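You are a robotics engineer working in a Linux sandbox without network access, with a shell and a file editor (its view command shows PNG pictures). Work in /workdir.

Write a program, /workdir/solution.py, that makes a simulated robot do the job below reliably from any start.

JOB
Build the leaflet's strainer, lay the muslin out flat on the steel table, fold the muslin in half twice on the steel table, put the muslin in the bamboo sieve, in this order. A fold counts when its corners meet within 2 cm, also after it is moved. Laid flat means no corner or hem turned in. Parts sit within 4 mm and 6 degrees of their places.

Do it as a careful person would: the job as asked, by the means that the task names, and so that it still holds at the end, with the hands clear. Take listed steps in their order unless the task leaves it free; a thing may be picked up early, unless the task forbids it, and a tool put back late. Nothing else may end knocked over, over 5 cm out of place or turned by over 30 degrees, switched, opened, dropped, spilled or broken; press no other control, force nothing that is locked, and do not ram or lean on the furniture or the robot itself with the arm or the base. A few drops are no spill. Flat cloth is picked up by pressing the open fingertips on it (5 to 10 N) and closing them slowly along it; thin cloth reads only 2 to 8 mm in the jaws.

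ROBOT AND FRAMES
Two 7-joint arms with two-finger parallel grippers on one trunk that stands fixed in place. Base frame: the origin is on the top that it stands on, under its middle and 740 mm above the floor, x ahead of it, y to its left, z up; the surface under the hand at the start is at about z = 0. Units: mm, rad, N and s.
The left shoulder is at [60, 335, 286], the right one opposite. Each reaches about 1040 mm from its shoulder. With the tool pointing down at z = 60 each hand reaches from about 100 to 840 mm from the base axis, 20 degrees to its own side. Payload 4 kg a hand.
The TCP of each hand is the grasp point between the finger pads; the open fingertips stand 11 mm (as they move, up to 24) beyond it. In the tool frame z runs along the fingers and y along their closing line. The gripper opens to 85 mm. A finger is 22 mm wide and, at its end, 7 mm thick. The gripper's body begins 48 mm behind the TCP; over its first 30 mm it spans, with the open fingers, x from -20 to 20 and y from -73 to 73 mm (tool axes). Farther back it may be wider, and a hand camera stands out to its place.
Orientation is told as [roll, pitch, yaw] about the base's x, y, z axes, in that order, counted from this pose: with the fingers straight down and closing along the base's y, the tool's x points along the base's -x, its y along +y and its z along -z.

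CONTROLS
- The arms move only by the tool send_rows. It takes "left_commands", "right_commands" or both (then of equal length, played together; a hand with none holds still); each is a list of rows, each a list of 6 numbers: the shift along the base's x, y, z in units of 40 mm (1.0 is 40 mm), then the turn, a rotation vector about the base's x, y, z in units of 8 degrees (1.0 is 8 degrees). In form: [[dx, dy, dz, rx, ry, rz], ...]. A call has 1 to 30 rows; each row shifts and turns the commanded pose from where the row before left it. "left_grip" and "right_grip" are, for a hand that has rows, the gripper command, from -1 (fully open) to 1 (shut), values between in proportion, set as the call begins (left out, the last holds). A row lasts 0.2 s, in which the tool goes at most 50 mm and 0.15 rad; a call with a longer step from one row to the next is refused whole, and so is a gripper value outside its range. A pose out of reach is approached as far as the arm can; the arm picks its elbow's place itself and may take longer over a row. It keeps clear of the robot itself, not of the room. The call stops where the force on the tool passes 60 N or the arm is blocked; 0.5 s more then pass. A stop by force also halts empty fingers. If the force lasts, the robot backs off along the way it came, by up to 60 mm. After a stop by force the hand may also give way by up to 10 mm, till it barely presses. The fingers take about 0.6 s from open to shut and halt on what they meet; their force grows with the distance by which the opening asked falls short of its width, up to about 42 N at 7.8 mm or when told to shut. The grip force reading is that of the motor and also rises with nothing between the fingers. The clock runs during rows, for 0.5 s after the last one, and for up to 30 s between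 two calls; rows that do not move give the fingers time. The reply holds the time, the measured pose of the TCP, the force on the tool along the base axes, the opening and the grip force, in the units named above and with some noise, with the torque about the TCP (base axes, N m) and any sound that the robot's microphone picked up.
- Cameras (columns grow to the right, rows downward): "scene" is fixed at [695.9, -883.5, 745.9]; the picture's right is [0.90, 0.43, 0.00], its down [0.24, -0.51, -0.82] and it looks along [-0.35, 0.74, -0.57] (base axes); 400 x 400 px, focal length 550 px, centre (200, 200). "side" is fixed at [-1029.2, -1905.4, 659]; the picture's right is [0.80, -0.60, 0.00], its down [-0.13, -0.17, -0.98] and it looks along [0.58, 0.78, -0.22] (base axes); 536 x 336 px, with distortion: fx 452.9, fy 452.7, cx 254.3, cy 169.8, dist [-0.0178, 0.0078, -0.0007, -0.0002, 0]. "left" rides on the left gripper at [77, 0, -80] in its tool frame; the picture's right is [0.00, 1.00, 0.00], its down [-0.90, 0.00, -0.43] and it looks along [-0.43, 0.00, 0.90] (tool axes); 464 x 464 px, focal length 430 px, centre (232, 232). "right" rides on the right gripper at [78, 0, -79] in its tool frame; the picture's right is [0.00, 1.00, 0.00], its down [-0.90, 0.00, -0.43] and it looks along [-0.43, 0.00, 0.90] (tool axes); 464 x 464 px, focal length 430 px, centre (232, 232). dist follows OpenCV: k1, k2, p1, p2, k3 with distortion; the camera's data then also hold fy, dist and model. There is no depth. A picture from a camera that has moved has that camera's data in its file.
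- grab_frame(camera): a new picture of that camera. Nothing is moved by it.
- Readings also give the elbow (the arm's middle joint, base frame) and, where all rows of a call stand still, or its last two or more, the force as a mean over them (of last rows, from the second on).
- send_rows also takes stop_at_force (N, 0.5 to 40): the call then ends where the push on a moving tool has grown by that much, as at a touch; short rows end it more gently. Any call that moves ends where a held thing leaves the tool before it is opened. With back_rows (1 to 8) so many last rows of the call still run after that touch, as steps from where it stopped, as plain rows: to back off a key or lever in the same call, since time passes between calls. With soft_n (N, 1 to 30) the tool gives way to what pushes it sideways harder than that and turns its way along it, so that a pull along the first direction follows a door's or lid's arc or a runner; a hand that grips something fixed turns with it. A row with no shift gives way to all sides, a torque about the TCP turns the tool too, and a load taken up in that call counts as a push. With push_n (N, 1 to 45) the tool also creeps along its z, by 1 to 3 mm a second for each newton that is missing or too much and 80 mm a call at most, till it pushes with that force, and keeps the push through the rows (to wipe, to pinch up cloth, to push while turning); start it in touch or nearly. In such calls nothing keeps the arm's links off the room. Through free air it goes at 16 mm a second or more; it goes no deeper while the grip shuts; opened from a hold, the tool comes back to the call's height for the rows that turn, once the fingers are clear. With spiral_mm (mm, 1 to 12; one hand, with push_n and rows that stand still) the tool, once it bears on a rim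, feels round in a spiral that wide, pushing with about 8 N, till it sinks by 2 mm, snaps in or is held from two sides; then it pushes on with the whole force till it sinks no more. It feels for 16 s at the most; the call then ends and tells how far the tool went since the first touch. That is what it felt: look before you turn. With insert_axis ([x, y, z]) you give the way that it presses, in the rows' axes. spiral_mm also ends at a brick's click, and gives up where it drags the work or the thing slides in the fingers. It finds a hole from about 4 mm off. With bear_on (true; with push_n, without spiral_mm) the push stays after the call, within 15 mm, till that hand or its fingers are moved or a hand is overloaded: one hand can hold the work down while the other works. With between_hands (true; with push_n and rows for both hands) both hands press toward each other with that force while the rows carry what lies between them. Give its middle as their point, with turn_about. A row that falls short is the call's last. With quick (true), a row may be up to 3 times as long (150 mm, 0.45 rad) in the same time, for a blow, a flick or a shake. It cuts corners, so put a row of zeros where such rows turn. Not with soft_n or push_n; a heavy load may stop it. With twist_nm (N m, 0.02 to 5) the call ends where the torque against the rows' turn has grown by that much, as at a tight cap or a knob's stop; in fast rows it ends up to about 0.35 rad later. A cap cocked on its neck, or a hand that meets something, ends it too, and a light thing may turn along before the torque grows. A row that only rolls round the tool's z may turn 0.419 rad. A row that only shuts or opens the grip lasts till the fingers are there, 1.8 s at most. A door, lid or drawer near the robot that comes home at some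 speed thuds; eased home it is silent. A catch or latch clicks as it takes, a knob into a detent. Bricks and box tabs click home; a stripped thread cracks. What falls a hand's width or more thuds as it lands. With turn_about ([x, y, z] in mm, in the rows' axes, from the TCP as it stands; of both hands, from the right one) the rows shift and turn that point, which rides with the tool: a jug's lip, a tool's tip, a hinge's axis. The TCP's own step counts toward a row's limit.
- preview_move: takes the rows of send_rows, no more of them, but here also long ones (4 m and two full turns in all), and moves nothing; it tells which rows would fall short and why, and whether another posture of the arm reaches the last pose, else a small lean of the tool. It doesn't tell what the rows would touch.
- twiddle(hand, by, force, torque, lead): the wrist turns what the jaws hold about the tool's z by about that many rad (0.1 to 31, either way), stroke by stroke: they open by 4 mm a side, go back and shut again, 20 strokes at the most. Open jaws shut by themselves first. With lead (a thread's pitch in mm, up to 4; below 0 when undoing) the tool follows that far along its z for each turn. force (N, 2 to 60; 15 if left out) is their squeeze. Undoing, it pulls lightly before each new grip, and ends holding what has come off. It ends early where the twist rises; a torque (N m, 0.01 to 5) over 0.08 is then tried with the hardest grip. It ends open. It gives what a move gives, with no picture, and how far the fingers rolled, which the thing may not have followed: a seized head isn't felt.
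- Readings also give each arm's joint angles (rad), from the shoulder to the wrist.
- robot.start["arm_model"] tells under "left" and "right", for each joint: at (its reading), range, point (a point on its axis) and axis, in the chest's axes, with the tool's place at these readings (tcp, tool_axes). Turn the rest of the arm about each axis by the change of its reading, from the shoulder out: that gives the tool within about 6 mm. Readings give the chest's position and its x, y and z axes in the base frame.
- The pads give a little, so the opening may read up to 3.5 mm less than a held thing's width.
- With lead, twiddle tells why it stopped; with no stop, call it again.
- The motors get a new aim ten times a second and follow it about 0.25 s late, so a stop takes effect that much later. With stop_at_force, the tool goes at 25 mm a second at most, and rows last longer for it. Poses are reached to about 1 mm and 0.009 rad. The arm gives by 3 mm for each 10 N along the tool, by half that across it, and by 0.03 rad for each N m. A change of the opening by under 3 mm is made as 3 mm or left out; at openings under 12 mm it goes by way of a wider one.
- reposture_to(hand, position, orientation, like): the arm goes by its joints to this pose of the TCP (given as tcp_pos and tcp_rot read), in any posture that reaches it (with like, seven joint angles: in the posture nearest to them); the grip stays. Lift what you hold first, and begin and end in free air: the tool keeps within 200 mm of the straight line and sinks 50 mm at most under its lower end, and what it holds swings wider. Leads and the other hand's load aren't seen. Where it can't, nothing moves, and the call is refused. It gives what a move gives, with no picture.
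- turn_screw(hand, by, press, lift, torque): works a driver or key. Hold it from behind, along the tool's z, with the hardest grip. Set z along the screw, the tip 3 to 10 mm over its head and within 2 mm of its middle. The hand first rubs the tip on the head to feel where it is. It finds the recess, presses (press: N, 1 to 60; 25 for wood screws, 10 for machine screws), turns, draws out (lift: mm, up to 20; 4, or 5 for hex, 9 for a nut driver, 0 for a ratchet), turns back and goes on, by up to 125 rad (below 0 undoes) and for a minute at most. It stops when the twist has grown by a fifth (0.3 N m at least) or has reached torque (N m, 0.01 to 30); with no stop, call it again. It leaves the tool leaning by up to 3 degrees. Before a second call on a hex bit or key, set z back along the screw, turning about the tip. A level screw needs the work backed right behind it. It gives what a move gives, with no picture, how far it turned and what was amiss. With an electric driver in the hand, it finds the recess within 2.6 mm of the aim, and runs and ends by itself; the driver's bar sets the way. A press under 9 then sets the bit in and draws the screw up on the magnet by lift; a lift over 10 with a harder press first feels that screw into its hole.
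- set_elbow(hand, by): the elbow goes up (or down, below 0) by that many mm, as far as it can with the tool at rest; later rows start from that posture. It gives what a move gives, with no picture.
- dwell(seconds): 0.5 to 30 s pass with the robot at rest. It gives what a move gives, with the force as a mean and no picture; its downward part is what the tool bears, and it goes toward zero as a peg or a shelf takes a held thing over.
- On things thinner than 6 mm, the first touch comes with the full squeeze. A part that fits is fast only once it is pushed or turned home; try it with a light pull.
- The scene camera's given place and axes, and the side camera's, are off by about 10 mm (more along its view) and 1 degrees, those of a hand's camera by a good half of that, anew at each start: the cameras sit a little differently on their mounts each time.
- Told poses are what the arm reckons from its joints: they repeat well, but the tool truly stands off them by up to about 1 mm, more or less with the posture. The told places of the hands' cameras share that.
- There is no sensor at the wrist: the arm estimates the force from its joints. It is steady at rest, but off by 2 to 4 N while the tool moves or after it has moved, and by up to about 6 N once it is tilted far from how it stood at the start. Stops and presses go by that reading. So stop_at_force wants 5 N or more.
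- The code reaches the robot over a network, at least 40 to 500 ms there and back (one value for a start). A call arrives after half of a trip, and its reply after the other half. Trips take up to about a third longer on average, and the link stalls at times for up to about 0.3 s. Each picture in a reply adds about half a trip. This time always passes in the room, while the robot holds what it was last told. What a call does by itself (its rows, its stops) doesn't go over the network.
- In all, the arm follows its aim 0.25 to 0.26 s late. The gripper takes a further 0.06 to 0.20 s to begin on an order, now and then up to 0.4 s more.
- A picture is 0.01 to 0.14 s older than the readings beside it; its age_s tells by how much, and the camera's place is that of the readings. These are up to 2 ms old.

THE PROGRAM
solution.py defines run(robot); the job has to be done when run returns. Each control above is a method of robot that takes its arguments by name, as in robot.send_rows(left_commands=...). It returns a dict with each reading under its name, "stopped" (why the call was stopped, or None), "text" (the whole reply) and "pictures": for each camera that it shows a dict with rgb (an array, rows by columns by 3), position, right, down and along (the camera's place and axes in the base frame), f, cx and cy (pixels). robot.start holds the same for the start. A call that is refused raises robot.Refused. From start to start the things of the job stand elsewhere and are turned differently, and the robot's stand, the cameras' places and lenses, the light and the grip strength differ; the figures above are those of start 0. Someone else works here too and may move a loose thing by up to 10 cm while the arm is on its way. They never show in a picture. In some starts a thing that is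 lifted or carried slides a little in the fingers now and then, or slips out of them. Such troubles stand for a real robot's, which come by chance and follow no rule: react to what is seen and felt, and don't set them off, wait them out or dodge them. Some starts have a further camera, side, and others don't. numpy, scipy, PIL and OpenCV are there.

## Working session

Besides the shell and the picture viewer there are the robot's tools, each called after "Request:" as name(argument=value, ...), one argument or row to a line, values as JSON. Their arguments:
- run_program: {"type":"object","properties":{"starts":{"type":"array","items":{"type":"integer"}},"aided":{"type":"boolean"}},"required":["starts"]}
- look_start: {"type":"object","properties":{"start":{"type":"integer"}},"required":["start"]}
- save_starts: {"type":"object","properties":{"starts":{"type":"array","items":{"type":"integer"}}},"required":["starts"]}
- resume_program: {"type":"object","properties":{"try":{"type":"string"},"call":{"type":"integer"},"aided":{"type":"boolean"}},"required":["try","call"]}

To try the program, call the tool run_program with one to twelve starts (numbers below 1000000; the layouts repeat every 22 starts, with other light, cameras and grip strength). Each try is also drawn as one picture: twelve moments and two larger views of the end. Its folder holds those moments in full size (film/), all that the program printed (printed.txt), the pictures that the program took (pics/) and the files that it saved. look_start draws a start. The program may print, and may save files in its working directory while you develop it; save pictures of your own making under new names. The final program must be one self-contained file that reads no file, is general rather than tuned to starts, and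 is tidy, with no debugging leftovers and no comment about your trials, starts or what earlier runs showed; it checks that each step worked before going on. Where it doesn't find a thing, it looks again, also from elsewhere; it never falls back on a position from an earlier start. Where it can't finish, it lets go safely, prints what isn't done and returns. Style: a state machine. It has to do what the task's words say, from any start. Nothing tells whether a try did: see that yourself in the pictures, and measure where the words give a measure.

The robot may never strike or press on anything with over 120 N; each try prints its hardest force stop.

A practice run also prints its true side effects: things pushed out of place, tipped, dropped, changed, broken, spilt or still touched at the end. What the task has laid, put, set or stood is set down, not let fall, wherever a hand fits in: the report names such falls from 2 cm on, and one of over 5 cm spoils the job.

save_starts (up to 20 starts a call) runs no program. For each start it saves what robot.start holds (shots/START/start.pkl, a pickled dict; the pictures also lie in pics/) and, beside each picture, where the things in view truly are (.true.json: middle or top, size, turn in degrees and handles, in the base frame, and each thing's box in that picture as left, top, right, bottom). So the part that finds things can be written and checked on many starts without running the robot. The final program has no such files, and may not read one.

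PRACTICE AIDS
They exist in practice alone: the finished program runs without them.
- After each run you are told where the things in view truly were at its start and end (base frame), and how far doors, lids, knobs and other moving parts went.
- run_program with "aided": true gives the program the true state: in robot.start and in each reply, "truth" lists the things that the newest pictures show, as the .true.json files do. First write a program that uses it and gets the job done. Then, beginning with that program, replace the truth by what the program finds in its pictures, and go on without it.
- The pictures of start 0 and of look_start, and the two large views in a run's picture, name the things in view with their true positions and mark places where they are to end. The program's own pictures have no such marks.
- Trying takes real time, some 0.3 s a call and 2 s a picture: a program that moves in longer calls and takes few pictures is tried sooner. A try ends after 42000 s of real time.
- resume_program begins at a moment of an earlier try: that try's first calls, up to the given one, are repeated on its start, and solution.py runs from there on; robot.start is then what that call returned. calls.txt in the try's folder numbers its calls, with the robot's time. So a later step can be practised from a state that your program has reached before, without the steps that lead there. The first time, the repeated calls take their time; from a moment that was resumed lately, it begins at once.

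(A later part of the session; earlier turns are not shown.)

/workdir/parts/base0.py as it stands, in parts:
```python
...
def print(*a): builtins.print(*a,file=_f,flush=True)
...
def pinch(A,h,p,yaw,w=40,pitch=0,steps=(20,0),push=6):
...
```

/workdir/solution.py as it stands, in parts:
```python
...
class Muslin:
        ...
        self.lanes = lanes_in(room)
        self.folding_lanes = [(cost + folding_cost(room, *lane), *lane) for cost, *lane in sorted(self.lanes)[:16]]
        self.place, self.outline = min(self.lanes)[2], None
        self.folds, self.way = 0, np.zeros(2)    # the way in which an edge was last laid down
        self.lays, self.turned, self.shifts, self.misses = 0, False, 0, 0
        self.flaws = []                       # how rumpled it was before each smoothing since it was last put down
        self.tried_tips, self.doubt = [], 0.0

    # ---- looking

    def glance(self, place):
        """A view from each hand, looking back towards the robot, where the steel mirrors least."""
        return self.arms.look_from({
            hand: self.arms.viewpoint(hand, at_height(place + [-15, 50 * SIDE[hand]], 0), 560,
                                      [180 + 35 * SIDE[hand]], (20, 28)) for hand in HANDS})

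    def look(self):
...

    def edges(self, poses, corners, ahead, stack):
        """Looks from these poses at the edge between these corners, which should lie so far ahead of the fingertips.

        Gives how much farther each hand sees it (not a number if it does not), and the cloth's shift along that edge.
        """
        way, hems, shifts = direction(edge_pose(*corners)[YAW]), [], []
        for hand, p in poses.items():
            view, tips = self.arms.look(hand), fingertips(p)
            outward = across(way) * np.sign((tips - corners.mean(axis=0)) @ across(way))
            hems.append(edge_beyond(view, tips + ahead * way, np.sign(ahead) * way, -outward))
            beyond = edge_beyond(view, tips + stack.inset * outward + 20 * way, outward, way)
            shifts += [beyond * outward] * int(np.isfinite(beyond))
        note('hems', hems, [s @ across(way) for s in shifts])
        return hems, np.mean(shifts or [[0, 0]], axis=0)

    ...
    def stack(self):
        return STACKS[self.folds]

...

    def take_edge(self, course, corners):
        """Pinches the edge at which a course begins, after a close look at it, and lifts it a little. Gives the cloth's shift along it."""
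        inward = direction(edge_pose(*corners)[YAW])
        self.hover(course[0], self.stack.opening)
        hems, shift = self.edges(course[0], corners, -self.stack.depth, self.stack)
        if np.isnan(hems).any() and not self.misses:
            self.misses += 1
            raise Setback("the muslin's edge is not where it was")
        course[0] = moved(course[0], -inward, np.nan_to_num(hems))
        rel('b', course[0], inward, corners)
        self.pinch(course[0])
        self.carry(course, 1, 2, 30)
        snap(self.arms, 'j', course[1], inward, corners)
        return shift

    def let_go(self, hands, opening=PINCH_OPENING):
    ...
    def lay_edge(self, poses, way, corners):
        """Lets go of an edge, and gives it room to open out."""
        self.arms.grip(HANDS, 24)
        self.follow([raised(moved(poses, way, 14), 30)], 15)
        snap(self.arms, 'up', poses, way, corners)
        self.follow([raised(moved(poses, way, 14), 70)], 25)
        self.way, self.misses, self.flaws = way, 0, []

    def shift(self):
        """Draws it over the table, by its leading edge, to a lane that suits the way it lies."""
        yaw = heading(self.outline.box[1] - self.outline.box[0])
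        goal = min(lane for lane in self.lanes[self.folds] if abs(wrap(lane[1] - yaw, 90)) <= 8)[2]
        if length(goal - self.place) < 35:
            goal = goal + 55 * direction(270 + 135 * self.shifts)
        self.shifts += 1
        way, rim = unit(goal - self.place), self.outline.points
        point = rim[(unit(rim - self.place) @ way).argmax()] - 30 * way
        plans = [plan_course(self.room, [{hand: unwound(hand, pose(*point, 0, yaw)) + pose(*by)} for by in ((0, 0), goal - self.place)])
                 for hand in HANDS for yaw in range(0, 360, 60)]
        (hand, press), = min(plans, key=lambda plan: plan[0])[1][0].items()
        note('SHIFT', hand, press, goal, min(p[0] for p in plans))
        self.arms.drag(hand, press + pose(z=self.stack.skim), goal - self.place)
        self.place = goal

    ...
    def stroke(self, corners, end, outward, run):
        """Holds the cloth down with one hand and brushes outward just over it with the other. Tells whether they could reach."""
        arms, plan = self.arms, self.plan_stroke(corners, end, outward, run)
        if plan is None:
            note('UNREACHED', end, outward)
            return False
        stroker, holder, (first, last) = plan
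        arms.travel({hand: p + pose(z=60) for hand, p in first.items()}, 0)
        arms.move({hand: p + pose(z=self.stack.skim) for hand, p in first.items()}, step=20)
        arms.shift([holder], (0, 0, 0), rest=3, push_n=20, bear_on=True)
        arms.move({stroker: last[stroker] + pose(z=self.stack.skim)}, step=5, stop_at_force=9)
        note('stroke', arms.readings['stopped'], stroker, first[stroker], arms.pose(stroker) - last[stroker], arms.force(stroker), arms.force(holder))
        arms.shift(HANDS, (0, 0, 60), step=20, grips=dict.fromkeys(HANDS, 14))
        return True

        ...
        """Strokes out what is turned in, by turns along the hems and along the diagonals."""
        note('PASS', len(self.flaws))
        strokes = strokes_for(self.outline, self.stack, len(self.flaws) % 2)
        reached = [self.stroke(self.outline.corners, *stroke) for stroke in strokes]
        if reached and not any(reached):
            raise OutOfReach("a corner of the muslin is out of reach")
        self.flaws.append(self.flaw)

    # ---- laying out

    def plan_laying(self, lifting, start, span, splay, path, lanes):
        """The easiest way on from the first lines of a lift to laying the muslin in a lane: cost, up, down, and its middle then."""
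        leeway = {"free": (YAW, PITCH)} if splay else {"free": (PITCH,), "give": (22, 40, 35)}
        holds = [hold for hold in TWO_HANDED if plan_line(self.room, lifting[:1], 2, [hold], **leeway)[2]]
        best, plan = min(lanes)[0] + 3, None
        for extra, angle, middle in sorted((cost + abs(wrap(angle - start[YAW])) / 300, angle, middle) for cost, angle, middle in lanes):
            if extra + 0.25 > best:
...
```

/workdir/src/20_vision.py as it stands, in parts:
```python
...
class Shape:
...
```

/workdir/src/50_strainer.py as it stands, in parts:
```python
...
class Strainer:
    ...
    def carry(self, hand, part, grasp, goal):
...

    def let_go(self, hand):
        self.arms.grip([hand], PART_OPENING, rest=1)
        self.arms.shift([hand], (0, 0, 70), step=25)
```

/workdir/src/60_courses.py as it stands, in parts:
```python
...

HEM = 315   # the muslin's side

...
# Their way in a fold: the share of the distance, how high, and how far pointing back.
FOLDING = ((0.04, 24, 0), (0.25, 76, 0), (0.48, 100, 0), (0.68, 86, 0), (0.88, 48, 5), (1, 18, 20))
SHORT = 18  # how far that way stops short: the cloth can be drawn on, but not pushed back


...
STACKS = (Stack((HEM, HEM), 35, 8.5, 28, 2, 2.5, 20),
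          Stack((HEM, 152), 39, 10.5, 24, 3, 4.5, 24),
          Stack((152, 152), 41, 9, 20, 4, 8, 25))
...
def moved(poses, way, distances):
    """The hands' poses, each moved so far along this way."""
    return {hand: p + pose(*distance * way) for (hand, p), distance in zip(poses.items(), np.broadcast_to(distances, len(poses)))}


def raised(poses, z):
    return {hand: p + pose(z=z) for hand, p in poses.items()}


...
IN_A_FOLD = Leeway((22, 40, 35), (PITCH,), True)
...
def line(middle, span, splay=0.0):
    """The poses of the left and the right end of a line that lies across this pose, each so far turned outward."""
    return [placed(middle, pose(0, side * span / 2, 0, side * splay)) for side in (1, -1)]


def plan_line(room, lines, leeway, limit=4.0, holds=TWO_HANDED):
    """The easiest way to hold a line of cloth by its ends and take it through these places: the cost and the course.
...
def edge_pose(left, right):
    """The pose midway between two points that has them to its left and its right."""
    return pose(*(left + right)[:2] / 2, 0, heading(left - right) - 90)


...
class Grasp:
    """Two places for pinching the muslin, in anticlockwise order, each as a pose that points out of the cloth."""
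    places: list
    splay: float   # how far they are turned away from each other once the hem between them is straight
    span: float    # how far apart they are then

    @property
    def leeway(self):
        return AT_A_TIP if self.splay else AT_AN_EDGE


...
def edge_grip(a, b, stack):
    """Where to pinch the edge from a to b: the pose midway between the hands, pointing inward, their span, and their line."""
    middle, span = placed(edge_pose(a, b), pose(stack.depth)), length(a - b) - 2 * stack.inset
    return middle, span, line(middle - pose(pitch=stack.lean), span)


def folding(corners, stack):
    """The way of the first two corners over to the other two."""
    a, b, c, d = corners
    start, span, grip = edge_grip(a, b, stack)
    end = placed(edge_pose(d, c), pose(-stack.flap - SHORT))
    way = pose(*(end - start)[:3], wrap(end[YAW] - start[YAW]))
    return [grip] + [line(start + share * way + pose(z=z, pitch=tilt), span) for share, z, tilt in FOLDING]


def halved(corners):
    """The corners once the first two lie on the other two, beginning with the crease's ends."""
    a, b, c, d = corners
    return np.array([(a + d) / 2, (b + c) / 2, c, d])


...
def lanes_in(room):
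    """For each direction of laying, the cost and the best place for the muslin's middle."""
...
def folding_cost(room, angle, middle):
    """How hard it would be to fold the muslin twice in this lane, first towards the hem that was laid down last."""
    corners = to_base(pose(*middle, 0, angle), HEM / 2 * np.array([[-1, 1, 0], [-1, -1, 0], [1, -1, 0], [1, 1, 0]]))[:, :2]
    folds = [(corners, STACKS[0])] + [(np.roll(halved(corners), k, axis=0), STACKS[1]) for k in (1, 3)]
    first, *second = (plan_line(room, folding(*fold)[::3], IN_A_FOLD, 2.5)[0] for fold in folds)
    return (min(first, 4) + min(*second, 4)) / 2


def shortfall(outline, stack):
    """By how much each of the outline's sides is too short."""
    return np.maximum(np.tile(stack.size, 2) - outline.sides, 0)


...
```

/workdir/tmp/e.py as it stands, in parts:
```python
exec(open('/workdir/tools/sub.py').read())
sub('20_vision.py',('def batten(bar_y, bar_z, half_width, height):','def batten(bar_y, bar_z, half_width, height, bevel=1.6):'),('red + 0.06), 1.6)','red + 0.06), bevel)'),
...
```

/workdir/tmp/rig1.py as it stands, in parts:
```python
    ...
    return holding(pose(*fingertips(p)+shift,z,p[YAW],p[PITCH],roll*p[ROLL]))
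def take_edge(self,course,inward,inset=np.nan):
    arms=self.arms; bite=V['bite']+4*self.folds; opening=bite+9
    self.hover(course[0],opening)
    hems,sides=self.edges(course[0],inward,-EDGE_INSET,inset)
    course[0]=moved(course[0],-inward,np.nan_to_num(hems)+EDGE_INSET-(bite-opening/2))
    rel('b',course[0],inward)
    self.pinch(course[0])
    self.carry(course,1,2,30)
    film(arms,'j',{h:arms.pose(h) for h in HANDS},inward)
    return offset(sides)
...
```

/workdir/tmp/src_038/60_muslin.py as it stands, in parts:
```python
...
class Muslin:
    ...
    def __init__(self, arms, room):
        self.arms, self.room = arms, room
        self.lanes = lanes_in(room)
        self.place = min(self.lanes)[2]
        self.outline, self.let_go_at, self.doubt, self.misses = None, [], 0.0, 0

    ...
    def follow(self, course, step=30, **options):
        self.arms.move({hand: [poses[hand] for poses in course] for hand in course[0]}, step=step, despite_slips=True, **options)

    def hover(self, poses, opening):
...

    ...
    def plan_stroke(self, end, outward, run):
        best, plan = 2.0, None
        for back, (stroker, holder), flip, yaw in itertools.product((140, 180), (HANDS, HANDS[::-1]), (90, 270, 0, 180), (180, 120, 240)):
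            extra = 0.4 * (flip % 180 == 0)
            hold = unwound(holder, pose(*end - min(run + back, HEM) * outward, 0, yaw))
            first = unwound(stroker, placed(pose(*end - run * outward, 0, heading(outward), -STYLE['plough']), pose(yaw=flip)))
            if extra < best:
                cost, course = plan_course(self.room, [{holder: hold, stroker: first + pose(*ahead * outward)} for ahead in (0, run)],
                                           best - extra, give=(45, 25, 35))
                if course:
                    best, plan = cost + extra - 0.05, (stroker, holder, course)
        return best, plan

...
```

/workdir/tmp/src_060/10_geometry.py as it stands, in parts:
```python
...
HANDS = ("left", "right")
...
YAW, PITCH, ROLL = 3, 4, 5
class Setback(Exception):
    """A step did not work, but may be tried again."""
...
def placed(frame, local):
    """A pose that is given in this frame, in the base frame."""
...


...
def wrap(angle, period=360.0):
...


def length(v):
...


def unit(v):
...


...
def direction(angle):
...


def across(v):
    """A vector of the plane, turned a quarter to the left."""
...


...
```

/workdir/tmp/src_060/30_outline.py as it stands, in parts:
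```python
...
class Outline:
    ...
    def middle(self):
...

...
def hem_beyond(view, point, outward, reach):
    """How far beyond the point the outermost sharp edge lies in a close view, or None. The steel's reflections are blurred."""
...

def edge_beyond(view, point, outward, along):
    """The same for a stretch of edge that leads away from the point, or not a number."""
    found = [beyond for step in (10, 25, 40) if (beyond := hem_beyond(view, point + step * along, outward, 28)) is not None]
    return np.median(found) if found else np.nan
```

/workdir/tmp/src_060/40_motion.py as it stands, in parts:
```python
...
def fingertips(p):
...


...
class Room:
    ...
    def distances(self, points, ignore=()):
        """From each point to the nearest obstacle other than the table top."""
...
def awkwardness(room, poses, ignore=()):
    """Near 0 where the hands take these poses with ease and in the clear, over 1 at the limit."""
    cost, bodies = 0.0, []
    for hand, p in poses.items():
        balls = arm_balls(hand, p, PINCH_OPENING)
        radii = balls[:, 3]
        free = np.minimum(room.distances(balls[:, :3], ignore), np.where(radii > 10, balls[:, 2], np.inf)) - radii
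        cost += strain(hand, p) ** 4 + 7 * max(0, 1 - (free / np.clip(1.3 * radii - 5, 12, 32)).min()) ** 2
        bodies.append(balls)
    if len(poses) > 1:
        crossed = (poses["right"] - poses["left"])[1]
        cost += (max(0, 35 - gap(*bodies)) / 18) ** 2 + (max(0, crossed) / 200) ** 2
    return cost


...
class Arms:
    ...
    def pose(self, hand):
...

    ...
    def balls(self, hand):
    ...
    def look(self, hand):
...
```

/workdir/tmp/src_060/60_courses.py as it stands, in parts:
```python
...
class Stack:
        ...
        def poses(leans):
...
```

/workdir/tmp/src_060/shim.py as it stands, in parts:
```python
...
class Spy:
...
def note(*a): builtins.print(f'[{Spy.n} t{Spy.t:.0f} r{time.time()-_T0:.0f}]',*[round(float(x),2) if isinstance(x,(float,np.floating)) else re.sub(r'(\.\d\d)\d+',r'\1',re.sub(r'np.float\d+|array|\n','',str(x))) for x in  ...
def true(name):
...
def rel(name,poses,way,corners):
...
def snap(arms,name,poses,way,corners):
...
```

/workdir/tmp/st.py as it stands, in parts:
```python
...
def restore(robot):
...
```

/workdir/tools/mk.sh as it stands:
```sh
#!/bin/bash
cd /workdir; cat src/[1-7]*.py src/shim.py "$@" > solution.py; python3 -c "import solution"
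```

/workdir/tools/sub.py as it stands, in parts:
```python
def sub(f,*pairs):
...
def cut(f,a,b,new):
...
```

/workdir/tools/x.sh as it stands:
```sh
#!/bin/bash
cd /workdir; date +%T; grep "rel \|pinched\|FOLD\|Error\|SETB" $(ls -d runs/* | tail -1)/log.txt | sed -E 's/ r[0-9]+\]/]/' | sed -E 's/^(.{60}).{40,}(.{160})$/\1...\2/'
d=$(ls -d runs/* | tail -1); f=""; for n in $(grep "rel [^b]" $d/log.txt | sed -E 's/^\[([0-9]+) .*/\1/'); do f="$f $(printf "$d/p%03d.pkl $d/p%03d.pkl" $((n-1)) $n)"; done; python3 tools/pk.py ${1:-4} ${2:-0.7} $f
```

```bash
cd /workdir && ls runs | sed -E 's/_start.*//' | uniq -c | tail -22 | tr '\n' ' '; echo; python3 tools/fs.py 051 | cut -c1-330; for r in 052 053 054 055 056 057 058 059 060; do echo "# $r"; grep "rel \|pinched\|FOLD" runs/${r}*/log.txt | sed -E 's/^\[[^]]*\] //' | cut -c1-110 | tr '\n' '|'; echo; done
```

```text
      1 039       1 040       1 041      12 042       1 043       1 044       1 045      12 046      12 047      12 048      12 049       1 050      12 051       1 052       1 053       1 054       1 055       1 056       1 057       1 058       1 059       1 060 
== 51_start104 on 1 hem 0 f1 0 f2 1 !s now the measured one !s now the measured one L0.21 SP w2.8,2.4 L0.73 SP w2.0,2.0 L0.88 SM L0.96
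 266 FO0 |b l1(-6,16,7)r2(-9,12,1) w1.5,2.0 |j l1(-1,2,6)r2(0,13,-8) |u l0(27,12,5)l1(25,14,4)r2(19,13,14)r3(27,8,19) L0.48[3,10]
 293 FO1 |b l2(-10,8,14)l3(-6,16,19) w2.0,4.8 |j l2(-1,3,23)l3(-1,6,11) |u l0(7,29,1)l1(12,28,1)l2(39,23,9)l3(21,4,15) L0.24[5,26,29,29,32,34]
 322 ST |b w2.4,2.8 |j END 11,28,28,35,54,59
== 51_start108 on 1 hem 180 f1 1 f2 0 L0.23 SP w3.2,8.0 L0.81 SP w1.9,1.9 L0.92 SM L0.94 SM L0.94
 184 TU |b r0(-13,15,3)l3(-7,16,1) w1.9,1.9 |j r0(2,2,-7)l3(-2,11,-4) |u r0(-17,9,2)l3(5,3,9) L0.87 SM L0.96 SM L0.97
 238 FO0 |b r1(-3,12,23)l2(-10,11,8) w1.9,6.4 |j r1(2,4,21)l2(-3,7,6) |u r0(17,12,6)r1(23,14,3)l2(43,10,14)l3(43,16,17) L0.48[7,7]
 265 FO1 |b r0(-7,15,6)r1(-9,21,3) w2.9,3.2 |j r0(-0,12,-6)r1(1,19,2) |u r0(26,13,19)r1(34,17,14)r2(16,16,1)r3(22,14,3) L0.25[6,10,16,17,21,22]
 292 ST |b w3.5,3.5 |j END 6,13,15,17,21,22
== 51_start109 on 1 hem 0 f1 0 f2 1 L0.23 SP w1.6,2.4 L0.72 SP w3.2,2.7 L0.38 SP w2.4,1.9 L0.69 SP w1.9,1.6 L0.93 SM L0.93
 194 TU |b r2(-12,16,8)l3(-9,17,8) w1.9,6.8 |j r2(-1,14,5)l3(-2,5,14) |u r2(17,15,12)l3(19,13,13) L0.87 SM L0.95 SM L0.94 SM L0.95
 270 FO0 |b l3(-4,10,10)r2(-6,22,1) w1.6,1.9 |j l3(-0,11,6)r2(-0,20,-10) |u l0(33,13,8)l3(21,12,7)r1(21,20,1)r2(9,18,16)
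== 51_start110 on 1 hem 0 f1 1 f2 0 L0.22 SP w2.4,2.4 L0.4 SP w2.0,4.8 L0.53 SP w2.0,1.6 L0.9 SM L0.93 SM L0.42 SP w1.6,2.4 L0.4 SP w2.8,2.4 L0.43 SP w3.2,3.2 L0.39 SP w3.2,2.8 L0.41 SP w7.6,4.0
== 51_start111 on 1 hem 180 f1 1 f2 0 !s now the measured one L0.19 SP w1.9,1.9 L0.61 SP w1.9,2.5 L0.94 SM L0.95 SM L0.68 SP w1.6,1.9 L0.92 SM L0.93
 261 TU |b l0(-11,13,1)r3(-9,5,1) w1.9,1.9 |j l0(-1,5,9)r3(-8,14,-10) |u l0(29,14,11)r3(8,28,18) L0.94 SM L0.96
 310 FO0 |b l1(0,8,18)r2(-8,13,9) w1.9,1.9 |j l1(-0,-8,14)r2(-3,10,5) |u l0(26,7,8)l1(23,1,6)r2(37,14,9)r3(40,12,1) L0.48[7,9]
 340 FO1 |b l0(-6,18,8)l1(0,15,6) w2.5,3.1 |j l0(-1,8,3)l1(-0,9,-9) |u l0(8,4,28)l1(8,7,19)l2(24,20,5)l3(21,23,1)
== 51_start112 on 1 hem 0 f1 0 f2 1 L0.22 SP w2.4,1.6 L0.84
 132 TU |b l1(-6,18,9)r2(-9,22,1) w2.0,2.0 |j l1(-1,6,5)r2(-0,22,-2) |u l1(25,16,1)r2(14,22,11) L0.96
 151 FO0 |b r2(-7,20,11)l1(-6,5,1) w2.0,2.4 |j r2(-4,21,5)l1(1,1,-5) |u r2(37,20,7)r3(17,14,2)l0(10,12,1)l1(13,-3,11) L0.5[18,21]
 178 FO1 |b r2(-14,10,7)r3(-7,-9,2) w2.0,2.4 |j r2(-4,14,5)r3(-3,-15,-4) |u r0(10,7,1)r1(-6,0,4)r2(12,19,24)r3(-12,-14,8) L0.24[16,18,26,30,33,44]
 206 ST |b w8.4,4.8 |j END 8,23,25,31,36,40
== 51_start113 on 1 hem 0 f1 0 f2 1 !thing above the batten !ell short of its place !ell short of its place !ell short of its place !ell short of its place !ell short of its place !ell short of its place !ell short of its place !ell short of its place !ell short of its place !ell short of its place !ell short of its place !ell s
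== 51_start114 on 1 hem 180 f1 1 f2 0 !ot between the fingers !s now the measured one L0.25 SP w2.4,1.6 L0.65 SP w1.6,2.4 L0.89 SP w1.9,1.6 L0.96 SM L0.95 SM L0.94
 234 TU |b l3(-7,20,1)r2(-12,19,1) w1.9,1.6 |j l3(-1,17,1)r2(-9,9,-11) |u l3(6,18,12)r2(-6,17,12) L0.9 SM L0.95
 285 FO0 |b l0(-7,19,8)r1(-1,14,19) w1.6,1.6 |j l0(-0,17,4)r1(0,0,16) |u l0(40,22,10)l3(43,24,12)r1(24,9,2)r2(22,17,1) L0.49[4,8]
 312 FO1 |b l1(-6,20,2)l2(-13,18,1) w2.4,3.2 |j l1(-0,17,2)l2(0,12,5) |u l0(16,15,5)l1(22,18,16)l2(21,14,13)l3(19,21,7) L0.24[5,6,9,10,10,13]
 340 ST |b w2.7,2.7 |j END 9,11,14,15,17,17
== 51_start115 on 1 hem 0 f1 0 f2 1 !s now the measured one !s now the measured one L0.23 SP w1.9,1.6 L0.63
 204 TU |b r1(38,-5,1)l2(39,6,1) w1.9,1.9 |j r1(8,10,-42)l2(4,18,-31) |u r1(-27,15,10)l2(-33,22,1) L0.79 SM L0.84 SM L0.84 SM L0.84
 304 TU |b l3(-11,21,1)r2(-2,-25,2) w1.6,2.7 |j l3(-4,16,-16)r2(-5,-21,2) |u l3(30,25,6)r2(24,-20,10) L0.82 SM L0.84 SM L0.84 SM L0.84
 404 TU |b l1(20,15,3)r2(29,24,5) w2.4,2.7 |j l1(-0,16,-5)r2(-8,25,-26) |u l1(3,15,3)r2(-16,28,4)
== 51_start116 on 1 hem 180 f1 1 f2 0 !ot between the fingers !s now the measured one !s now the measured one L0.21 SP w1.5,2.0 L0.55 SP w2.0,3.5 L0.95 SM L0.98 SM L0.97
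 262 TU |b l3(12,-3,1)r2(-11,17,2) w2.0,2.0 |j l3(1,-7,-6)r2(-5,13,-5) |u l3(12,-8,7)r2(27,22,12) L0.98 SM L0.97
 306 FO0 |b l0(-7,16,1)r1(0,7,21) w2.0,2.0 |j l0(-1,14,-2)r1(0,-1,17) |u l0(1,19,15)l3(22,13,15)r1(24,-8,7)r2(22,12,7) L0.47[20,23]
 333 FO1 |b r1(13,22,7)r2(-7,20,7) w2.5,2.8 |j r1(-1,15,2)r2(-3,11,-2) |u r0(20,-12,2)r1(16,16,16)r2(17,19,21)r3(10,18,14) L0.23[6,7,10,32,34,36]
 362 ST |b w2.5,2.8 |j END 14,21,27,27,34,35
== 51_start117 on 1 hem 0 f1 0 f2 1 L0.27 SP w2.4,2.0 L0.78 SP w1.5,2.4 L0.96 SM L0.97 SM L0.96
 177 FO0 |b l2(-5,15,1)r3(-9,17,9) w2.0,2.0 |j l2(-0,17,-6)r3(0,16,3) |u l1(21,8,19)l2(4,18,16)r0(37,16,5)r3(7,11,18) L0.49[20,33]
 204 FO1 |b l0(-11,20,5)l3(-3,-9,18) w2.0,9.2 |j l0(-3,7,9)l3(-3,-8,12) |u l0(17,5,20)l1(13,19,13)l2(26,4,13)l3(32,-9,4) L0.25[11,16,17,20,26,35]
 232 ST |b w2.4,2.4 |j END 3,23,23,31,50,50
== 051_start99 on 1 hem 0 f1 0 f2 1 L0.22 SP w2.8,2.4 L0.56 SP w2.4,1.6 L0.82 SP w2.0,2.0 L0.92 SM L0.92
 194 TU |b r3(-12,18,1)l0(-8,18,3) w2.0,2.0 |j r3(-4,10,-15)l0(0,17,4) |u r3(6,4,18)l0(19,25,13) L0.95 SM L0.96 SM L0.91 SM L0.94 SM L0.95 SM
# 052

# 053
FOLD [(0.34), (3.04), (3.08), (3.08)]|rel b r2(-1,24,1) l1(-5,26,1)|pinched [6.5, 1.9]|rel u r2(2,24,21) r3(36,20,3) l0(28,26,10) l1(7,24,15)|rel wait4 r2(2,24,21) r3(36,20,3) l0(28,26,10) l1(7,24,15)|rel press20x2 r2(24,28,13) r3(42,20,4) l0(35,28,8) l1(23,25,16)|rel press20x28 r2(24,28,13) r3(42,20,4) l0(35,28,8) l1(23,25,15)|rel press44x4 r2(24,28,13) r3(41,21,4) l0(35,28,8) l1(24,25,15)|rel crimp0,0 [1.6, 1.6] r2(17,28,15) r3(42,20,4) l0(36,29,8) l1(18,25,14)|rel crimp0,20 [1.6, 1.6] r2(15,29,16) r3(42,20,4) l0(34,31,7) l1(20,27,13)|
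# 054
FOLD [(3.16), (3.03), (0.01), (3.06)]|rel b l0(-24,15,10) r3(-31,21,1)|pinched [2.4, 1.6]|rel u l0(-16,19,8) l1(33,22,1) r2(48,17,1) r3(-17,22,12)|rel wipe-32,22,6,15 l0(21,19,7) l1(68,22,1) r3(30,23,11)|FOLD [(4.23), (4.85)]|rel b l0(-30,-23,7) l1(-27,23,1)|pinched [7.2, 4.3]|rel u l0(-8,-30,15) l2(52,21,1)|rel wipe-32,22,10,15 l0(-7,-29,15) l2(52,21,1)|
# 055
FOLD [(0.34), (3.04), (3.08), (3.08)]|rel b r2(-1,24,1) l1(-4,26,1)|pinched [6.0, 1.9]|rel u r2(10,23,23) r3(44,20,1) l0(36,26,9) l1(11,26,14)|Traceback (most recent call last):  File "solution.py", line 2013, in run    try: body(*begin(robot))         |
# 056
FOLD [(0.34), (3.04), (3.08), (3.08)]|rel b r2(-1,24,1) l1(-5,26,1)|pinched [6.0, 1.9]|rel u r2(9,24,22) r3(45,20,1) l0(35,25,10) l1(11,25,15)|FOLD relay 0.42 [([401.7,  -6. , -32. ]), ([ 47.7,  -0. , -20. ])]|pinched [1.6, 1.6]|rel top r2(11,18,46) l1(5,14,46)|rel relaid r2(17,21,9) r3(10,13,1) l0(-1,18,2) l1(16,17,8)|FOLD [(3.99), (4.30)]|rel b l0(-7,10,2) l1(-6,26,8)|pinched [7.9, 2.9]|rel u l0(-17,5,7) l1(-17,23,16) l2(44,23,8) l3(36,16,1)|FOLD relay 1.15 [([136.8, -30. , -20. ]), ([-31.2,   6. ,  44. ])]|pinched [2.4, 6.5]|rel top l0(-4,7,33) l1(-2,25,43)|rel relaid l0(-17,6,17) l1(39,28,12) l2(26,22,3) l3(15,14,1)|
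# 057
rel b l0(-2,20,10) r3(-11,24,1)|pinched [1.6, 7.6]|rel j l0(-9,20,-0) r3(-6,22,-12)|rel u l0(11,23,12) r3(-6,13,19)|FOLD [(3.03), (3.38), (0.14), (3.03)] [([62.1, 18. ,  0. ]), ([242.1,   0. ,   0. ])] [([60.9,  6. ,  0. ]), (|rel B l1(2,16,11) r2(2,16,15)|pinched [1.6, 1.6]|rel j l1(1,17,7) r2(0,17,7)|rel e l0(11,10,7) l1(0,15,16) r2(0,18,14) r3(-15,0,9)|rel u l0(21,11,11) l1(16,17,12) r2(9,18,9) r3(-21,-11,7)|FOLD [(0.77), (0.33)] [([149.3,  24. ,  -3. ]), ([239.3,   0. ,   0. ])] [([148.2,  18. ,  15. ]), ([70.2, -6.|rel B r2(-12,3,9) r3(16,-29,7)|pinched [2.9]|pinched [2.9, 1.9]|rel j r2(-26,-7,7) r3(11,-24,-4)|rel e r0(16,-22,11) r1(19,-28,6) r2(14,-16,21) r3(2,-17,5)|rel u r0(20,-26,9) r1(22,-29,7) r2(43,-4,2) r3(8,-21,8)|
# 058
FOLD [(0.75), (0.33)] [([ 58.3, -24. ,   0. ]), ([148.3,  12. ,   3. ])] [([233.2, -12. ,  -6. ]), ([149.2,  1|rel B r0(-7,-1,11) r1(-12,-7,12)|pinched [2.4]|pinched [2.4, 0.0]|rel j r0(-41,-18,-26) r1(-37,-22,-20)|rel w2 r2(-2,2,6) r3(-31,-31,7)|rel w3 r2(-2,2,6) r3(-31,-31,8)|rel w4 r2(-2,2,4) r3(-30,-30,8)|rel w5 r2(-2,2,3) r3(-30,-31,8)|rel e r2(1,3,4) r3(-27,-31,7)|rel u r2(1,3,4) r3(-27,-31,7)|
# 059
FOLD [(0.76), (0.33)] [([ 58.2, -24. ,   0. ]), ([148.2,  12. ,   3. ])] [([233., -12.,  -6.]), ([149.,  18., |rel B r0(-7,-1,11) r1(-12,-7,12)|pinched [1.9]|FOLD drift [-2.8 25.9]|pinched [1.9, 1.9]|rel j r0(-12,-7,1) r1(-8,-7,7)|rel w3 r2(6,-7,7) r3(-26,-36,7)|rel w4 r2(6,-7,7) r3(-26,-36,7)|FOLD drift [-11.3   9.8]|rel e r0(9,-3,11) r1(6,2,18) r2(7,14,1) r3(-22,-20,1)|rel u r0(3,-7,39) r1(34,-8,7) r2(5,14,2) r3(-22,-20,2)|
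# 060
FOLD [(0.85)] [([58.3, 24. ,  0. ]), ([238.3,  12. ,   3. ])] [([227.1, -24. ,   0. ]), ([ 77.1, -18. ,  -6. ]|rel B l0(-7,-1,11) l1(-12,-7,12)|pinched [1.9]|FOLD drift [-8.2 27.3]|pinched [1.9, 1.9]|rel j l0(-9,-3,1) l1(-9,-3,6)|rel w3 l2(-0,1,3) l3(-29,-30,8)|rel w4 l2(6,-0,3) l3(-25,-30,8)|FOLD drift [-6.   5.8]|rel e l0(10,-3,21) l1(2,-1,23) l2(25,6,1) l3(-14,-21,1)|rel u l0(24,2,20) l1(36,5,2) l2(25,8,1) l3(-12,-21,2)|
```

```bash
cd /workdir && cat > tmp/e1.py <<'EOF'
exec(open('/workdir/tools/sub.py').read())
sub('40_motion.py',
("""        free = np.minimum(room.distances(balls[:, :3], ignore), np.where(radii > 10, balls[:, 2], np.inf)) - radii
""","""        off_table = np.where(radii > 10, np.maximum(balls[:, 2], balls[:, 1] - room.left_edge), np.inf)
        free = np.minimum(room.distances(balls[:, :3], ignore), off_table) - radii
"""))
sub('30_outline.py',
('''def edge_beyond(view, point, outward, along):
    """The same for a stretch of edge that leads away from the point, or not a number."""
    found = [beyond for step in (10, 25, 40) if (beyond := hem_beyond(view, point + step * along, outward, 28)) is not None]
''','''def edge_beyond(view, point, outward, along):
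    """The same for a stretch of edge that leads away from the point, or not a number."""
    found = [beyond for step in (20, 35, 50) if (beyond := hem_beyond(view, point + step * along, outward, 28)) is not None]
'''))
sub('60_courses.py',
("""FOLDING = ((0.04, 24, 0), (0.25, 76, 0), (0.48, 100, 0), (0.68, 86, 0), (0.88, 48, 5), (1, 18, 20))
SHORT = 18  # how far that way stops short: the cloth can be drawn on, but not pushed back
""","""FOLDING = ((0.04, 24, 0), (0.25, 80, 0), (0.46, 108, 0), (0.63, 110, 0), (0.8, 94, 0), (0.9, 66, 6), (0.955, 40, 14), (0.985, 18, 20), (1, 8, 20))
# The same for an edge that is taken flat, from beside the table.
LEAFING = ((0.01, 20, -62), (0.12, 64, -40), (0.28, 94, -18), (0.46, 108, 2), (0.63, 108, 18), (0.8, 92, 32), (0.9, 68, 42), (0.96, 40, 48), (1, 14, 50))
OVERHANG, BITE, SIDEWAYS = 34, 22, 75   # how far it juts over the table's edge, how deep it is taken, and the hand's tilt
"""))
cut('60_courses.py','def folding(corners','def halved','''def arc(start, end, path):
    way = pose(*(end - start)[:3], wrap(end[YAW] - start[YAW]))
    return [start + share * way + pose(z=z, pitch=tilt) for share, z, tilt in path]


def folding(corners):
    """The way of two hands with the first two corners over to the other two."""
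    a, b, c, d = corners
    start, span, grip = edge_grip(a, b, STACKS[0])
    return [grip] + [line(p, span) for p in arc(start, placed(edge_pose(d, c), pose(-STACKS[0].flap)), FOLDING)]


def leafing(corners, aside):
    """The same for one hand that takes the edge between them flat, so far left of its middle."""
    a, b, c, d = corners
    start, end = placed(edge_pose(a, b), pose(BITE, aside)), placed(edge_pose(d, c), pose(-BITE, aside))
    return [[p] for p in [start + pose(z=-5, pitch=-SIDEWAYS)] + arc(start, end, LEAFING)]


''')
cut('60_courses.py','    folds = [(corners, STACKS[0])]','def shortfall','''    return min(plan_line(room, folding(corners)[::3], IN_A_FOLD, 2.5)[0], 4) / 2 + (wrap(angle, 180) / 90) ** 2


''')
EOF
python3 tmp/e1.py
cat > src/65_muslin.py <<'EOF'


# ---------------------------------------------------------------- the muslin

SIEVE_WALLS = Shape("sieve", tuple(box for wall in ((99, 108), (-108, -99))
                                  for box in ((wall, (-108, 108), (0, 42)), ((-108, 108), wall, (0, 42)))), 90)


class OutOfReach(Setback):
    """The muslin lies where the hands cannot work on it."""


class Muslin:
    """Spreads, folds and carries the muslin."""

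    def __init__(self, arms, room):
        self.arms, self.room = arms, room
        self.lanes = lanes_in(room)
        self.folding_lanes = [(cost + folding_cost(room, *lane), *lane) for cost, *lane in sorted(self.lanes)[:16]]
        self.place, self.outline = min(self.lanes)[2], None
        self.folds, self.way = 0, np.zeros(2)    # the way in which an edge was last laid down
        self.lays, self.turned, self.shifts, self.misses = 0, False, 0, 0
        self.flaws = []                       # how rumpled it was before each smoothing since it was last put down
        self.tried_tips, self.doubt = [], 0.0

EOF
python3 - <<'EOF'
old=open('/workdir/tmp/src_060/65_muslin.py').read()
def part(a,b): i=old.index(a); return old[i:old.index(b,i)]
s=part('    # ---- looking','    def edges(')+'''    def aim(self, poses, corners, outward):
        """Looks closely at the edge between these corners, for which the hands are bound in these poses.

        Gives how far each hand has to go from its pose to suit, and whether both have seen that edge.
        """
        hems, shifts = {}, []
        for hand, p in poses.items():
            view = self.arms.look(hand)
            corner, other = corners[length(corners - fingertips(p)).argsort()]
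            aside = unit(corner - other)
            hems[hand] = edge_beyond(view, corner + 10 * -aside, outward, -aside)
            beyond = edge_beyond(view, corner, aside, -outward)
            shifts += [beyond * aside] * int(np.isfinite(beyond))
        note('hems', hems, [s @ across(outward) for s in shifts])
        shift = np.mean(shifts or [[0, 0]], axis=0)
        return {hand: pose(*shift + np.nan_to_num(hem) * outward) for hand, hem in hems.items()}, np.isfinite([*hems.values()]).all()

'''+part('    @property\n    def stack','    def take_edge')+'''    def take_edge(self, course, corners):
        """Pinches the edge at which a course begins, after a close look at it, and lifts it a little."""
        inward = direction(edge_pose(*corners)[YAW])
        self.hover(course[0], self.stack.opening)
        changes, seen = self.aim(course[0], corners, -inward)
        if not seen and not self.misses:
            self.misses += 1
            raise Setback("the muslin's edge is not where it was")
        course[:2] = corrected(course[:2], changes)
        rel('b', course[0], inward, corners)
        self.pinch(course[0])
        self.carry(course, 1, 2, 30)
        snap(self.arms, 'j', course[1], inward, corners)

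'''+part('    def let_go','    # ---- laying out')
open('/workdir/src/65_muslin.py','a').write(s)
exec(open('/workdir/tools/sub.py').read())
sub('60_courses.py',('def raised(poses','''def corrected(course, changes):
    return [{hand: p + changes[hand] for hand, p in poses.items()} for poses in course]


def raised(poses'''))
sub('65_muslin.py',('give=(45, 25, 35))','IN_A_STROKE)'),('self.lanes[self.folds]','self.lanes'),('push_n=20','push_n=12'))
EOF
cat > tmp/x.py <<'EOF'
def shot(M,name,poses,way,corners):
    for h in HANDS: M.arms.look(h)
    rel(name,poses,way,corners)
def tc(M,name):
    for h in HANDS: M.arms.look(h)
    T=true('muslin'); note('rel',name,T and T[0][0],T and T[0][3])
def begin(robot):
    job=restore(Spy(robot)); M=job.muslin; M.look()
    C=np.array(true('muslin')[0][0])[:,:2]; M.way=unit(C[1]+C[2]-C[0]-C[3]); return job,M
def xfold(M,watch=(4,5,6,7,8,9)):
    A=M.arms
    corners=max((np.roll(M.outline.corners,-k,axis=0) for k in range(4)),key=lambda c:(c[3]-c[0])@M.way)
    cost,course=plan_line(M.room,folding(corners),IN_A_FOLD); note('FOLD',cost,[p[3:] for p in course[0].values()],[p[3:] for p in course[-1].values()])
    far=corners[:1:-1]; way=direction(edge_pose(*far)[YAW])
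    M.take_edge(course,corners[:2]); j=2
    for k in watch:
        M.follow(course[j:k+1],18); j=k+1; ch,_=M.aim(course[-1],far,way); rel(f'w{k}',course[-1],way,far)
        if k==5: course[j:]=corrected(course[j:],ch)
    M.folds,M.place=1,halved(corners).mean(axis=0); M.lay_edge(course[-1],way,far)
def run(robot):
  try: body(*begin(robot))
  except Exception as e: note(traceback.format_exc()); print('EXC',e)
EOF
cat > tmp/r.py <<'EOF'
def body(job,M):
    M.way=-M.way; xfold(M); M.look()
EOF
tools/mk.sh tmp/st.py tmp/x.py tmp/r.py; grep LOOK runs/053*/log.txt | head -1
```

```text
[3 t382 r24] LOOK 2 0.95 [309.1 310.1 313.1 300.4] [10.5  7.2 10.8  6. ] [326.6 125.6] [([[321, 340, 10], [536, 131, 1], [324, -86, 1], [112, 123, 1]], 13.0, 0.96, [298, 300, 301, 303, 424, 426])]
```

Request:
resume_program(
  try="049_start103",
  call=145,
  aided=true,
)

```text
start 103: the program ran to its end; ended at 377 s after 3 calls; force stops 0; side effects: none; picture: runs/061_start103/film.png
truly, at the start (base frame, mm): sieve batten middle [442.0, 260.0, 13.0], turned -86.0 degrees; sieve batten middle [590.0, 158.0, 13.0], turned -50.0 degrees; bamboo sieve middle [269.0, 189.0, 21.0], turned 75.0 degrees; muslin middle [382.0, -80.0, 14.0], its own corners [[494.0, -103.0, 1.0], [461.0, -7.0, 1.0], [313.0, -92.0, 1.0], [300.0, -174.0, 1.0]], 26% lying open; steel table top [320.0, -54.0, 0.0], turned 90.0 degrees; bamboo sieve top [269.0, 189.0, 4.0], turned -105.0 degrees; light switch rocker middle [734.0, 150.0, 453.0], turned to 7.0 degrees (shut -7.0, open 7.0); strainer leaflet middle [610.0, -188.0, 133.0], turned -90.0 degrees; blue syrup pan middle [340.0, -370.0, 38.0], turned 0.0 degrees
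truly, at the end (base frame, mm): sieve batten middle [341.0, -426.0, 79.0], turned 0.0 degrees; sieve batten middle [342.0, -316.0, 79.0], turned 0.0 degrees; bamboo sieve middle [340.0, -371.0, 104.0], turned 90.0 degrees; muslin middle [325.0, 126.0, 2.0], its own corners [[321.0, 340.0, 10.0], [536.0, 131.0, 1.0], [324.0, -86.0, 1.0], [112.0, 123.0, 1.0]], 96% lying open; steel table top [320.0, -54.0, 0.0], turned 90.0 degrees; light switch rocker middle [734.0, 150.0, 453.0], turned to 7.0 degrees (shut -7.0, open 7.0)
truly, parts that move: light switch rocker turns from -7 (shut) to 7 (open) degrees: 7 at the start, 7 to 7 on the way, 7 at the end
EXC 'NoneType' object is not subscriptable
```

```bash
cd /workdir && tools/x.sh 4 0.6; grep "LOOK\|hems" $(ls -d runs/* | tail -1)/log.txt | cut -c1-250
```

```text
01:57:10
[3 t376] Traceback (most recent call last):  File "solution....ues()])                                                                                               ~~~~~~^^^TypeError: 'NoneType' object is not subscriptable
[3 t376 r16] LOOK 2 0.95 [308.8 310.  313.4 300.6] [10.8  7.3 10.8  5.9] [326.5 125.7] [([[321, 340, 10], [536, 131, 1], [324, -86, 1], [112, 123, 1]], 13.0, 0.96, [298, 300, 301, 303, 424, 426])]Traceback (most recent call last):
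  File "/workdir/tools/pk.py", line 16, in <module>
    mont(ims,cols,'tmp/v.png',[n.split('/')[-2][-7:]+' '+os.path.basename(n)[:-4] for n in names])
    ~~~~^^^^^^^^^^^^^^^^^^^^^^^^^^^^^^^^^^^^^^^^^^^^^^^^^^^^^^^^^^^^^^^^^^^^^^^^^^^^^^^^^^^^^^^^^^
  File "/workdir/tools/mont.py", line 3, in mont
    h=max(i.shape[0] for i in ims);w=max(i.shape[1] for i in ims)
ValueError: max() iterable argument is empty
```

```bash
cd /workdir && cat > tmp/r.py <<'EOF'
def body(job,M):
    xfold(M); M.look()
EOF
tools/mk.sh tmp/st.py tmp/x.py tmp/r.py
```

```text
(no output)
```

Request:
resume_program(
  try="049_start103",
  call=145,
  aided=true,
)

```text
start 103: the program ran to its end; ended at 421 s after 38 calls; force stops 0; side effects: none; picture: runs/062_start103/film.png
truly, at the start (base frame, mm): sieve batten middle [442.0, 260.0, 13.0], turned -86.0 degrees; sieve batten middle [590.0, 158.0, 13.0], turned -50.0 degrees; bamboo sieve middle [269.0, 189.0, 21.0], turned 75.0 degrees; muslin middle [382.0, -80.0, 14.0], its own corners [[494.0, -103.0, 1.0], [461.0, -7.0, 1.0], [313.0, -92.0, 1.0], [300.0, -174.0, 1.0]], 26% lying open; steel table top [320.0, -54.0, 0.0], turned 90.0 degrees; bamboo sieve top [269.0, 189.0, 4.0], turned -105.0 degrees; light switch rocker middle [734.0, 150.0, 453.0], turned to 7.0 degrees (shut -7.0, open 7.0); strainer leaflet middle [610.0, -188.0, 133.0], turned -90.0 degrees; blue syrup pan middle [340.0, -370.0, 38.0], turned 0.0 degrees
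truly, at the end (base frame, mm): sieve batten middle [341.0, -426.0, 79.0], turned 0.0 degrees; sieve batten middle [342.0, -316.0, 79.0], turned 0.0 degrees; bamboo sieve middle [340.0, -371.0, 104.0], turned 90.0 degrees; muslin middle [380.0, 66.0, 3.0], its own corners [[501.0, 161.0, 4.0], [531.0, 133.0, 1.0], [317.0, -88.0, 1.0], [293.0, -51.0, 8.0]], 43% lying open; steel table top [320.0, -54.0, 0.0], turned 90.0 degrees; bamboo sieve top [340.0, -371.0, 87.0], turned 180.0 degrees; light switch rocker middle [734.0, 150.0, 453.0], turned to 7.0 degrees (shut -7.0, open 7.0); strainer leaflet middle [610.0, -188.0, 133.0], turned -90.0 degrees
truly, parts that move: light switch rocker turns from -7 (shut) to 7 (open) degrees: 7 at the start, 7 to 7 on the way, 7 at the end
```

```bash
cd /workdir && tools/x.sh 4 0.6; grep "LOOK\|hems" $(ls -d runs/* | tail -1)/log.txt | cut -c1-250
```

```text
02:01:26
[3 t375] FOLD 0.42 [([227.6, -12. ,   2. ]), ([227.6,  -6. ,   2. ])] [([231.9, -12. , -20. ]), ([225.9,  -6. , -20. ])]
[6 t380] rel b l0(-4,24,10) r3(-11,20,1)
[9 t388] pinched [1.9, 1.9]
[12 t389] rel j l0(-12,22,-2) r3(-6,15,-10)
[15 t394] rel w4 l1(1,24,2) r2(1,26,1)
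[18 t397] rel w5 l0(-68,25,97) l1(1,24,2) r2(1,26,1) r3(-61,12,91)
[21 t400] rel w6 l0(-39,25,71) l1(17,26,2) r2(15,22,1) r3(-36,12,64)
[24 t403] rel w7 l0(-22,25,47) l1(17,26,2) r2(15,22,1) r3(-21,12,40)
[27 t406] rel w8 l0(-12,25,26) l1(21,27,1) r2(20,22,1) r3(-13,13,20)
[30 t408] rel w9 l0(-11,24,17) l1(22,27,1) r2(24,25,1) r3(-10,13,11)
[34 t413] rel u l0(-17,25,4) l1(24,25,1) r2(22,25,1) r3(-21,15,8)
[3 t375 r14] LOOK 2 0.95 [309.  310.  313.  300.8] [11.   7.  10.7  5.8] [326.7 125.7] [([[321, 340, 10], [536, 131, 1], [324, -86, 1], [112, 123, 1]], 13.0, 0.96, [298, 300, 301, 303, 424, 426])]
[6 t380 r20] hems {'left': (1.70), 'right': (3.20)} [(1.59), (7.09)]
[15 t394 r104] hems {'left': (-15.69), 'right': (-14.49)} [(0.49), (-6.79)]
[18 t397 r124] hems {'left': (-15.69), 'right': (-14.49)} [(0.79), (-7.54)]
[21 t400 r145] hems {'left': (-15.39), 'right': (-14.49)} [(1.39), (-8.22)]
[24 t403 r167] hems {'left': (-15.39), 'right': (-14.19)} [(0.49)]
[27 t406 r185] hems {'left': (-13.44), 'right': (-11.79)} [(2.59)]
[30 t408 r203] hems {'left': (-11.49), 'right': (-10.89)} [(2.59)]
[38 t419 r227] LOOK 2 0.42 [310.3 132.2 317.6 133.2] [3.4 2.2 3.3 2.6] [376.8  69.4] [([[501, 161, 4], [531, 133, 1], [317, -88, 1], [293, -51, 8]], 26.0, 0.43, [41, 45, 297, 301, 308, 310])]
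```

View /workdir/tmp/v.png

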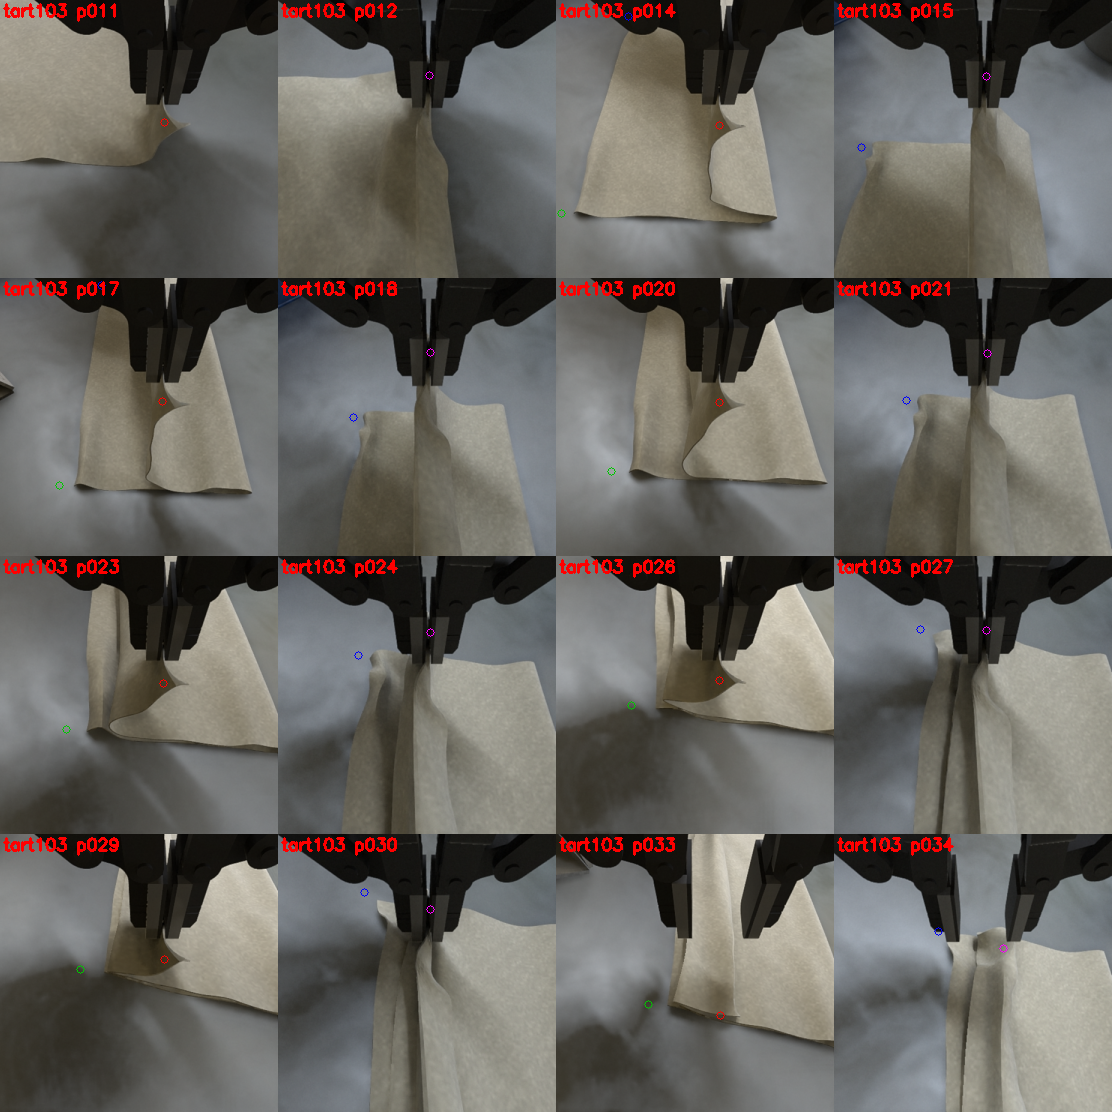

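```bash
cd /workdir && cat > tmp/e1.py <<'EOF'
exec(open('/workdir/tools/sub.py').read())
cut('60_courses.py','FOLDING = ','OVERHANG, BITE','''FOLDING = ((0.04, 24, 0), (0.26, 76, 0), (0.5, 100, 0), (0.78, 68, 0), (0.915, 32, 12), (1, 8, 20))
# The same for an edge that is taken flat, from beside the table.
LEAFING = ((0.01, 20, -62), (0.12, 60, -40), (0.28, 86, -18), (0.46, 98, 2), (0.63, 92, 20), (0.78, 70, 36), (0.9, 42, 46), (1, 14, 50))
DRAWN, SHORT = 15, 13   # how far a pinch draws the cloth in, and how far the planned fold stops short: a crease does not roll back
''')
sub('60_courses.py',('pose(-STACKS[0].flap))','pose(-STACKS[0].flap - DRAWN - SHORT))'))
cut('65_muslin.py','    def aim(','    @property\n    def stack','''    def edges(self, hands, corners, outward):
        """Looks closely at the edge that should lie between these corners.

        Gives how much farther out each hand sees it and the opposite edge (or not a number), and the cloth's shift along it.
        """
        found, shifts = [], []
        for hand in hands:
            view = self.arms.look(hand)
            corner, other = corners[length(corners - fingertips(self.arms.pose(hand))).argsort()]
            aside = unit(corner - other)
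            found.append([edge_beyond(view, corner - 10 * aside - back * outward, way * outward, -aside) for back, way in ((0, 1), (HALF, -1))])
            beyond = edge_beyond(view, corner, aside, -outward)
            shifts += [beyond * aside] * int(np.isfinite(beyond))
        note('hems', found, [s @ across(outward) for s in shifts])
        return *np.transpose(found), np.mean(shifts or [[0, 0]], axis=0)

''')
cut('65_muslin.py','        changes, seen = self.aim','        rel(\'b\'','''        hems, _, shift = self.edges(course[0], corners, -inward)
        if np.isnan(hems).any() and not self.misses:
            self.misses += 1
            raise Setback("the muslin's edge is not where it was")
        course[:2] = [moved(moved(poses, -inward, np.nan_to_num(hems)), shift, 1) for poses in course[:2]]
''')
cut('60_courses.py','def corrected','def raised','')
sub('60_courses.py',("HEM = 315   # the muslin's side","HEM, HALF = 315, 151   # the muslin's side, and its width once folded"))
EOF
python3 tmp/e1.py; python3 - <<'EOF'
s=open('/workdir/tmp/x.py').read(); i=s.index('    M.take_edge(course'); j=s.index('    M.folds,M.place=1')
s=s[:i]+'''    M.take_edge(course,corners[:2]); M.carry(course,2,-2,18)
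    for usual in (SHORT,0):
        hems,creases,shift=M.edges(HANDS,far-DRAWN*way,way); rel('m',course[-1],way,far)
        more=np.nan_to_num(2*(hems+creases),nan=usual)
        course[-3:]=[moved(moved(p,way,np.maximum(more,0)),shift,bool(usual)) for p in course[-3:]]
        M.carry(course,-3,-2,10)
    M.follow(course[-2:],12); shot(M,'e',course[-1],way,far)
'''+s[j:]
open('/workdir/tmp/x.py','w').write(s)
EOF
tools/mk.sh tmp/st.py tmp/x.py tmp/r.py
```

```text
(no output)
```

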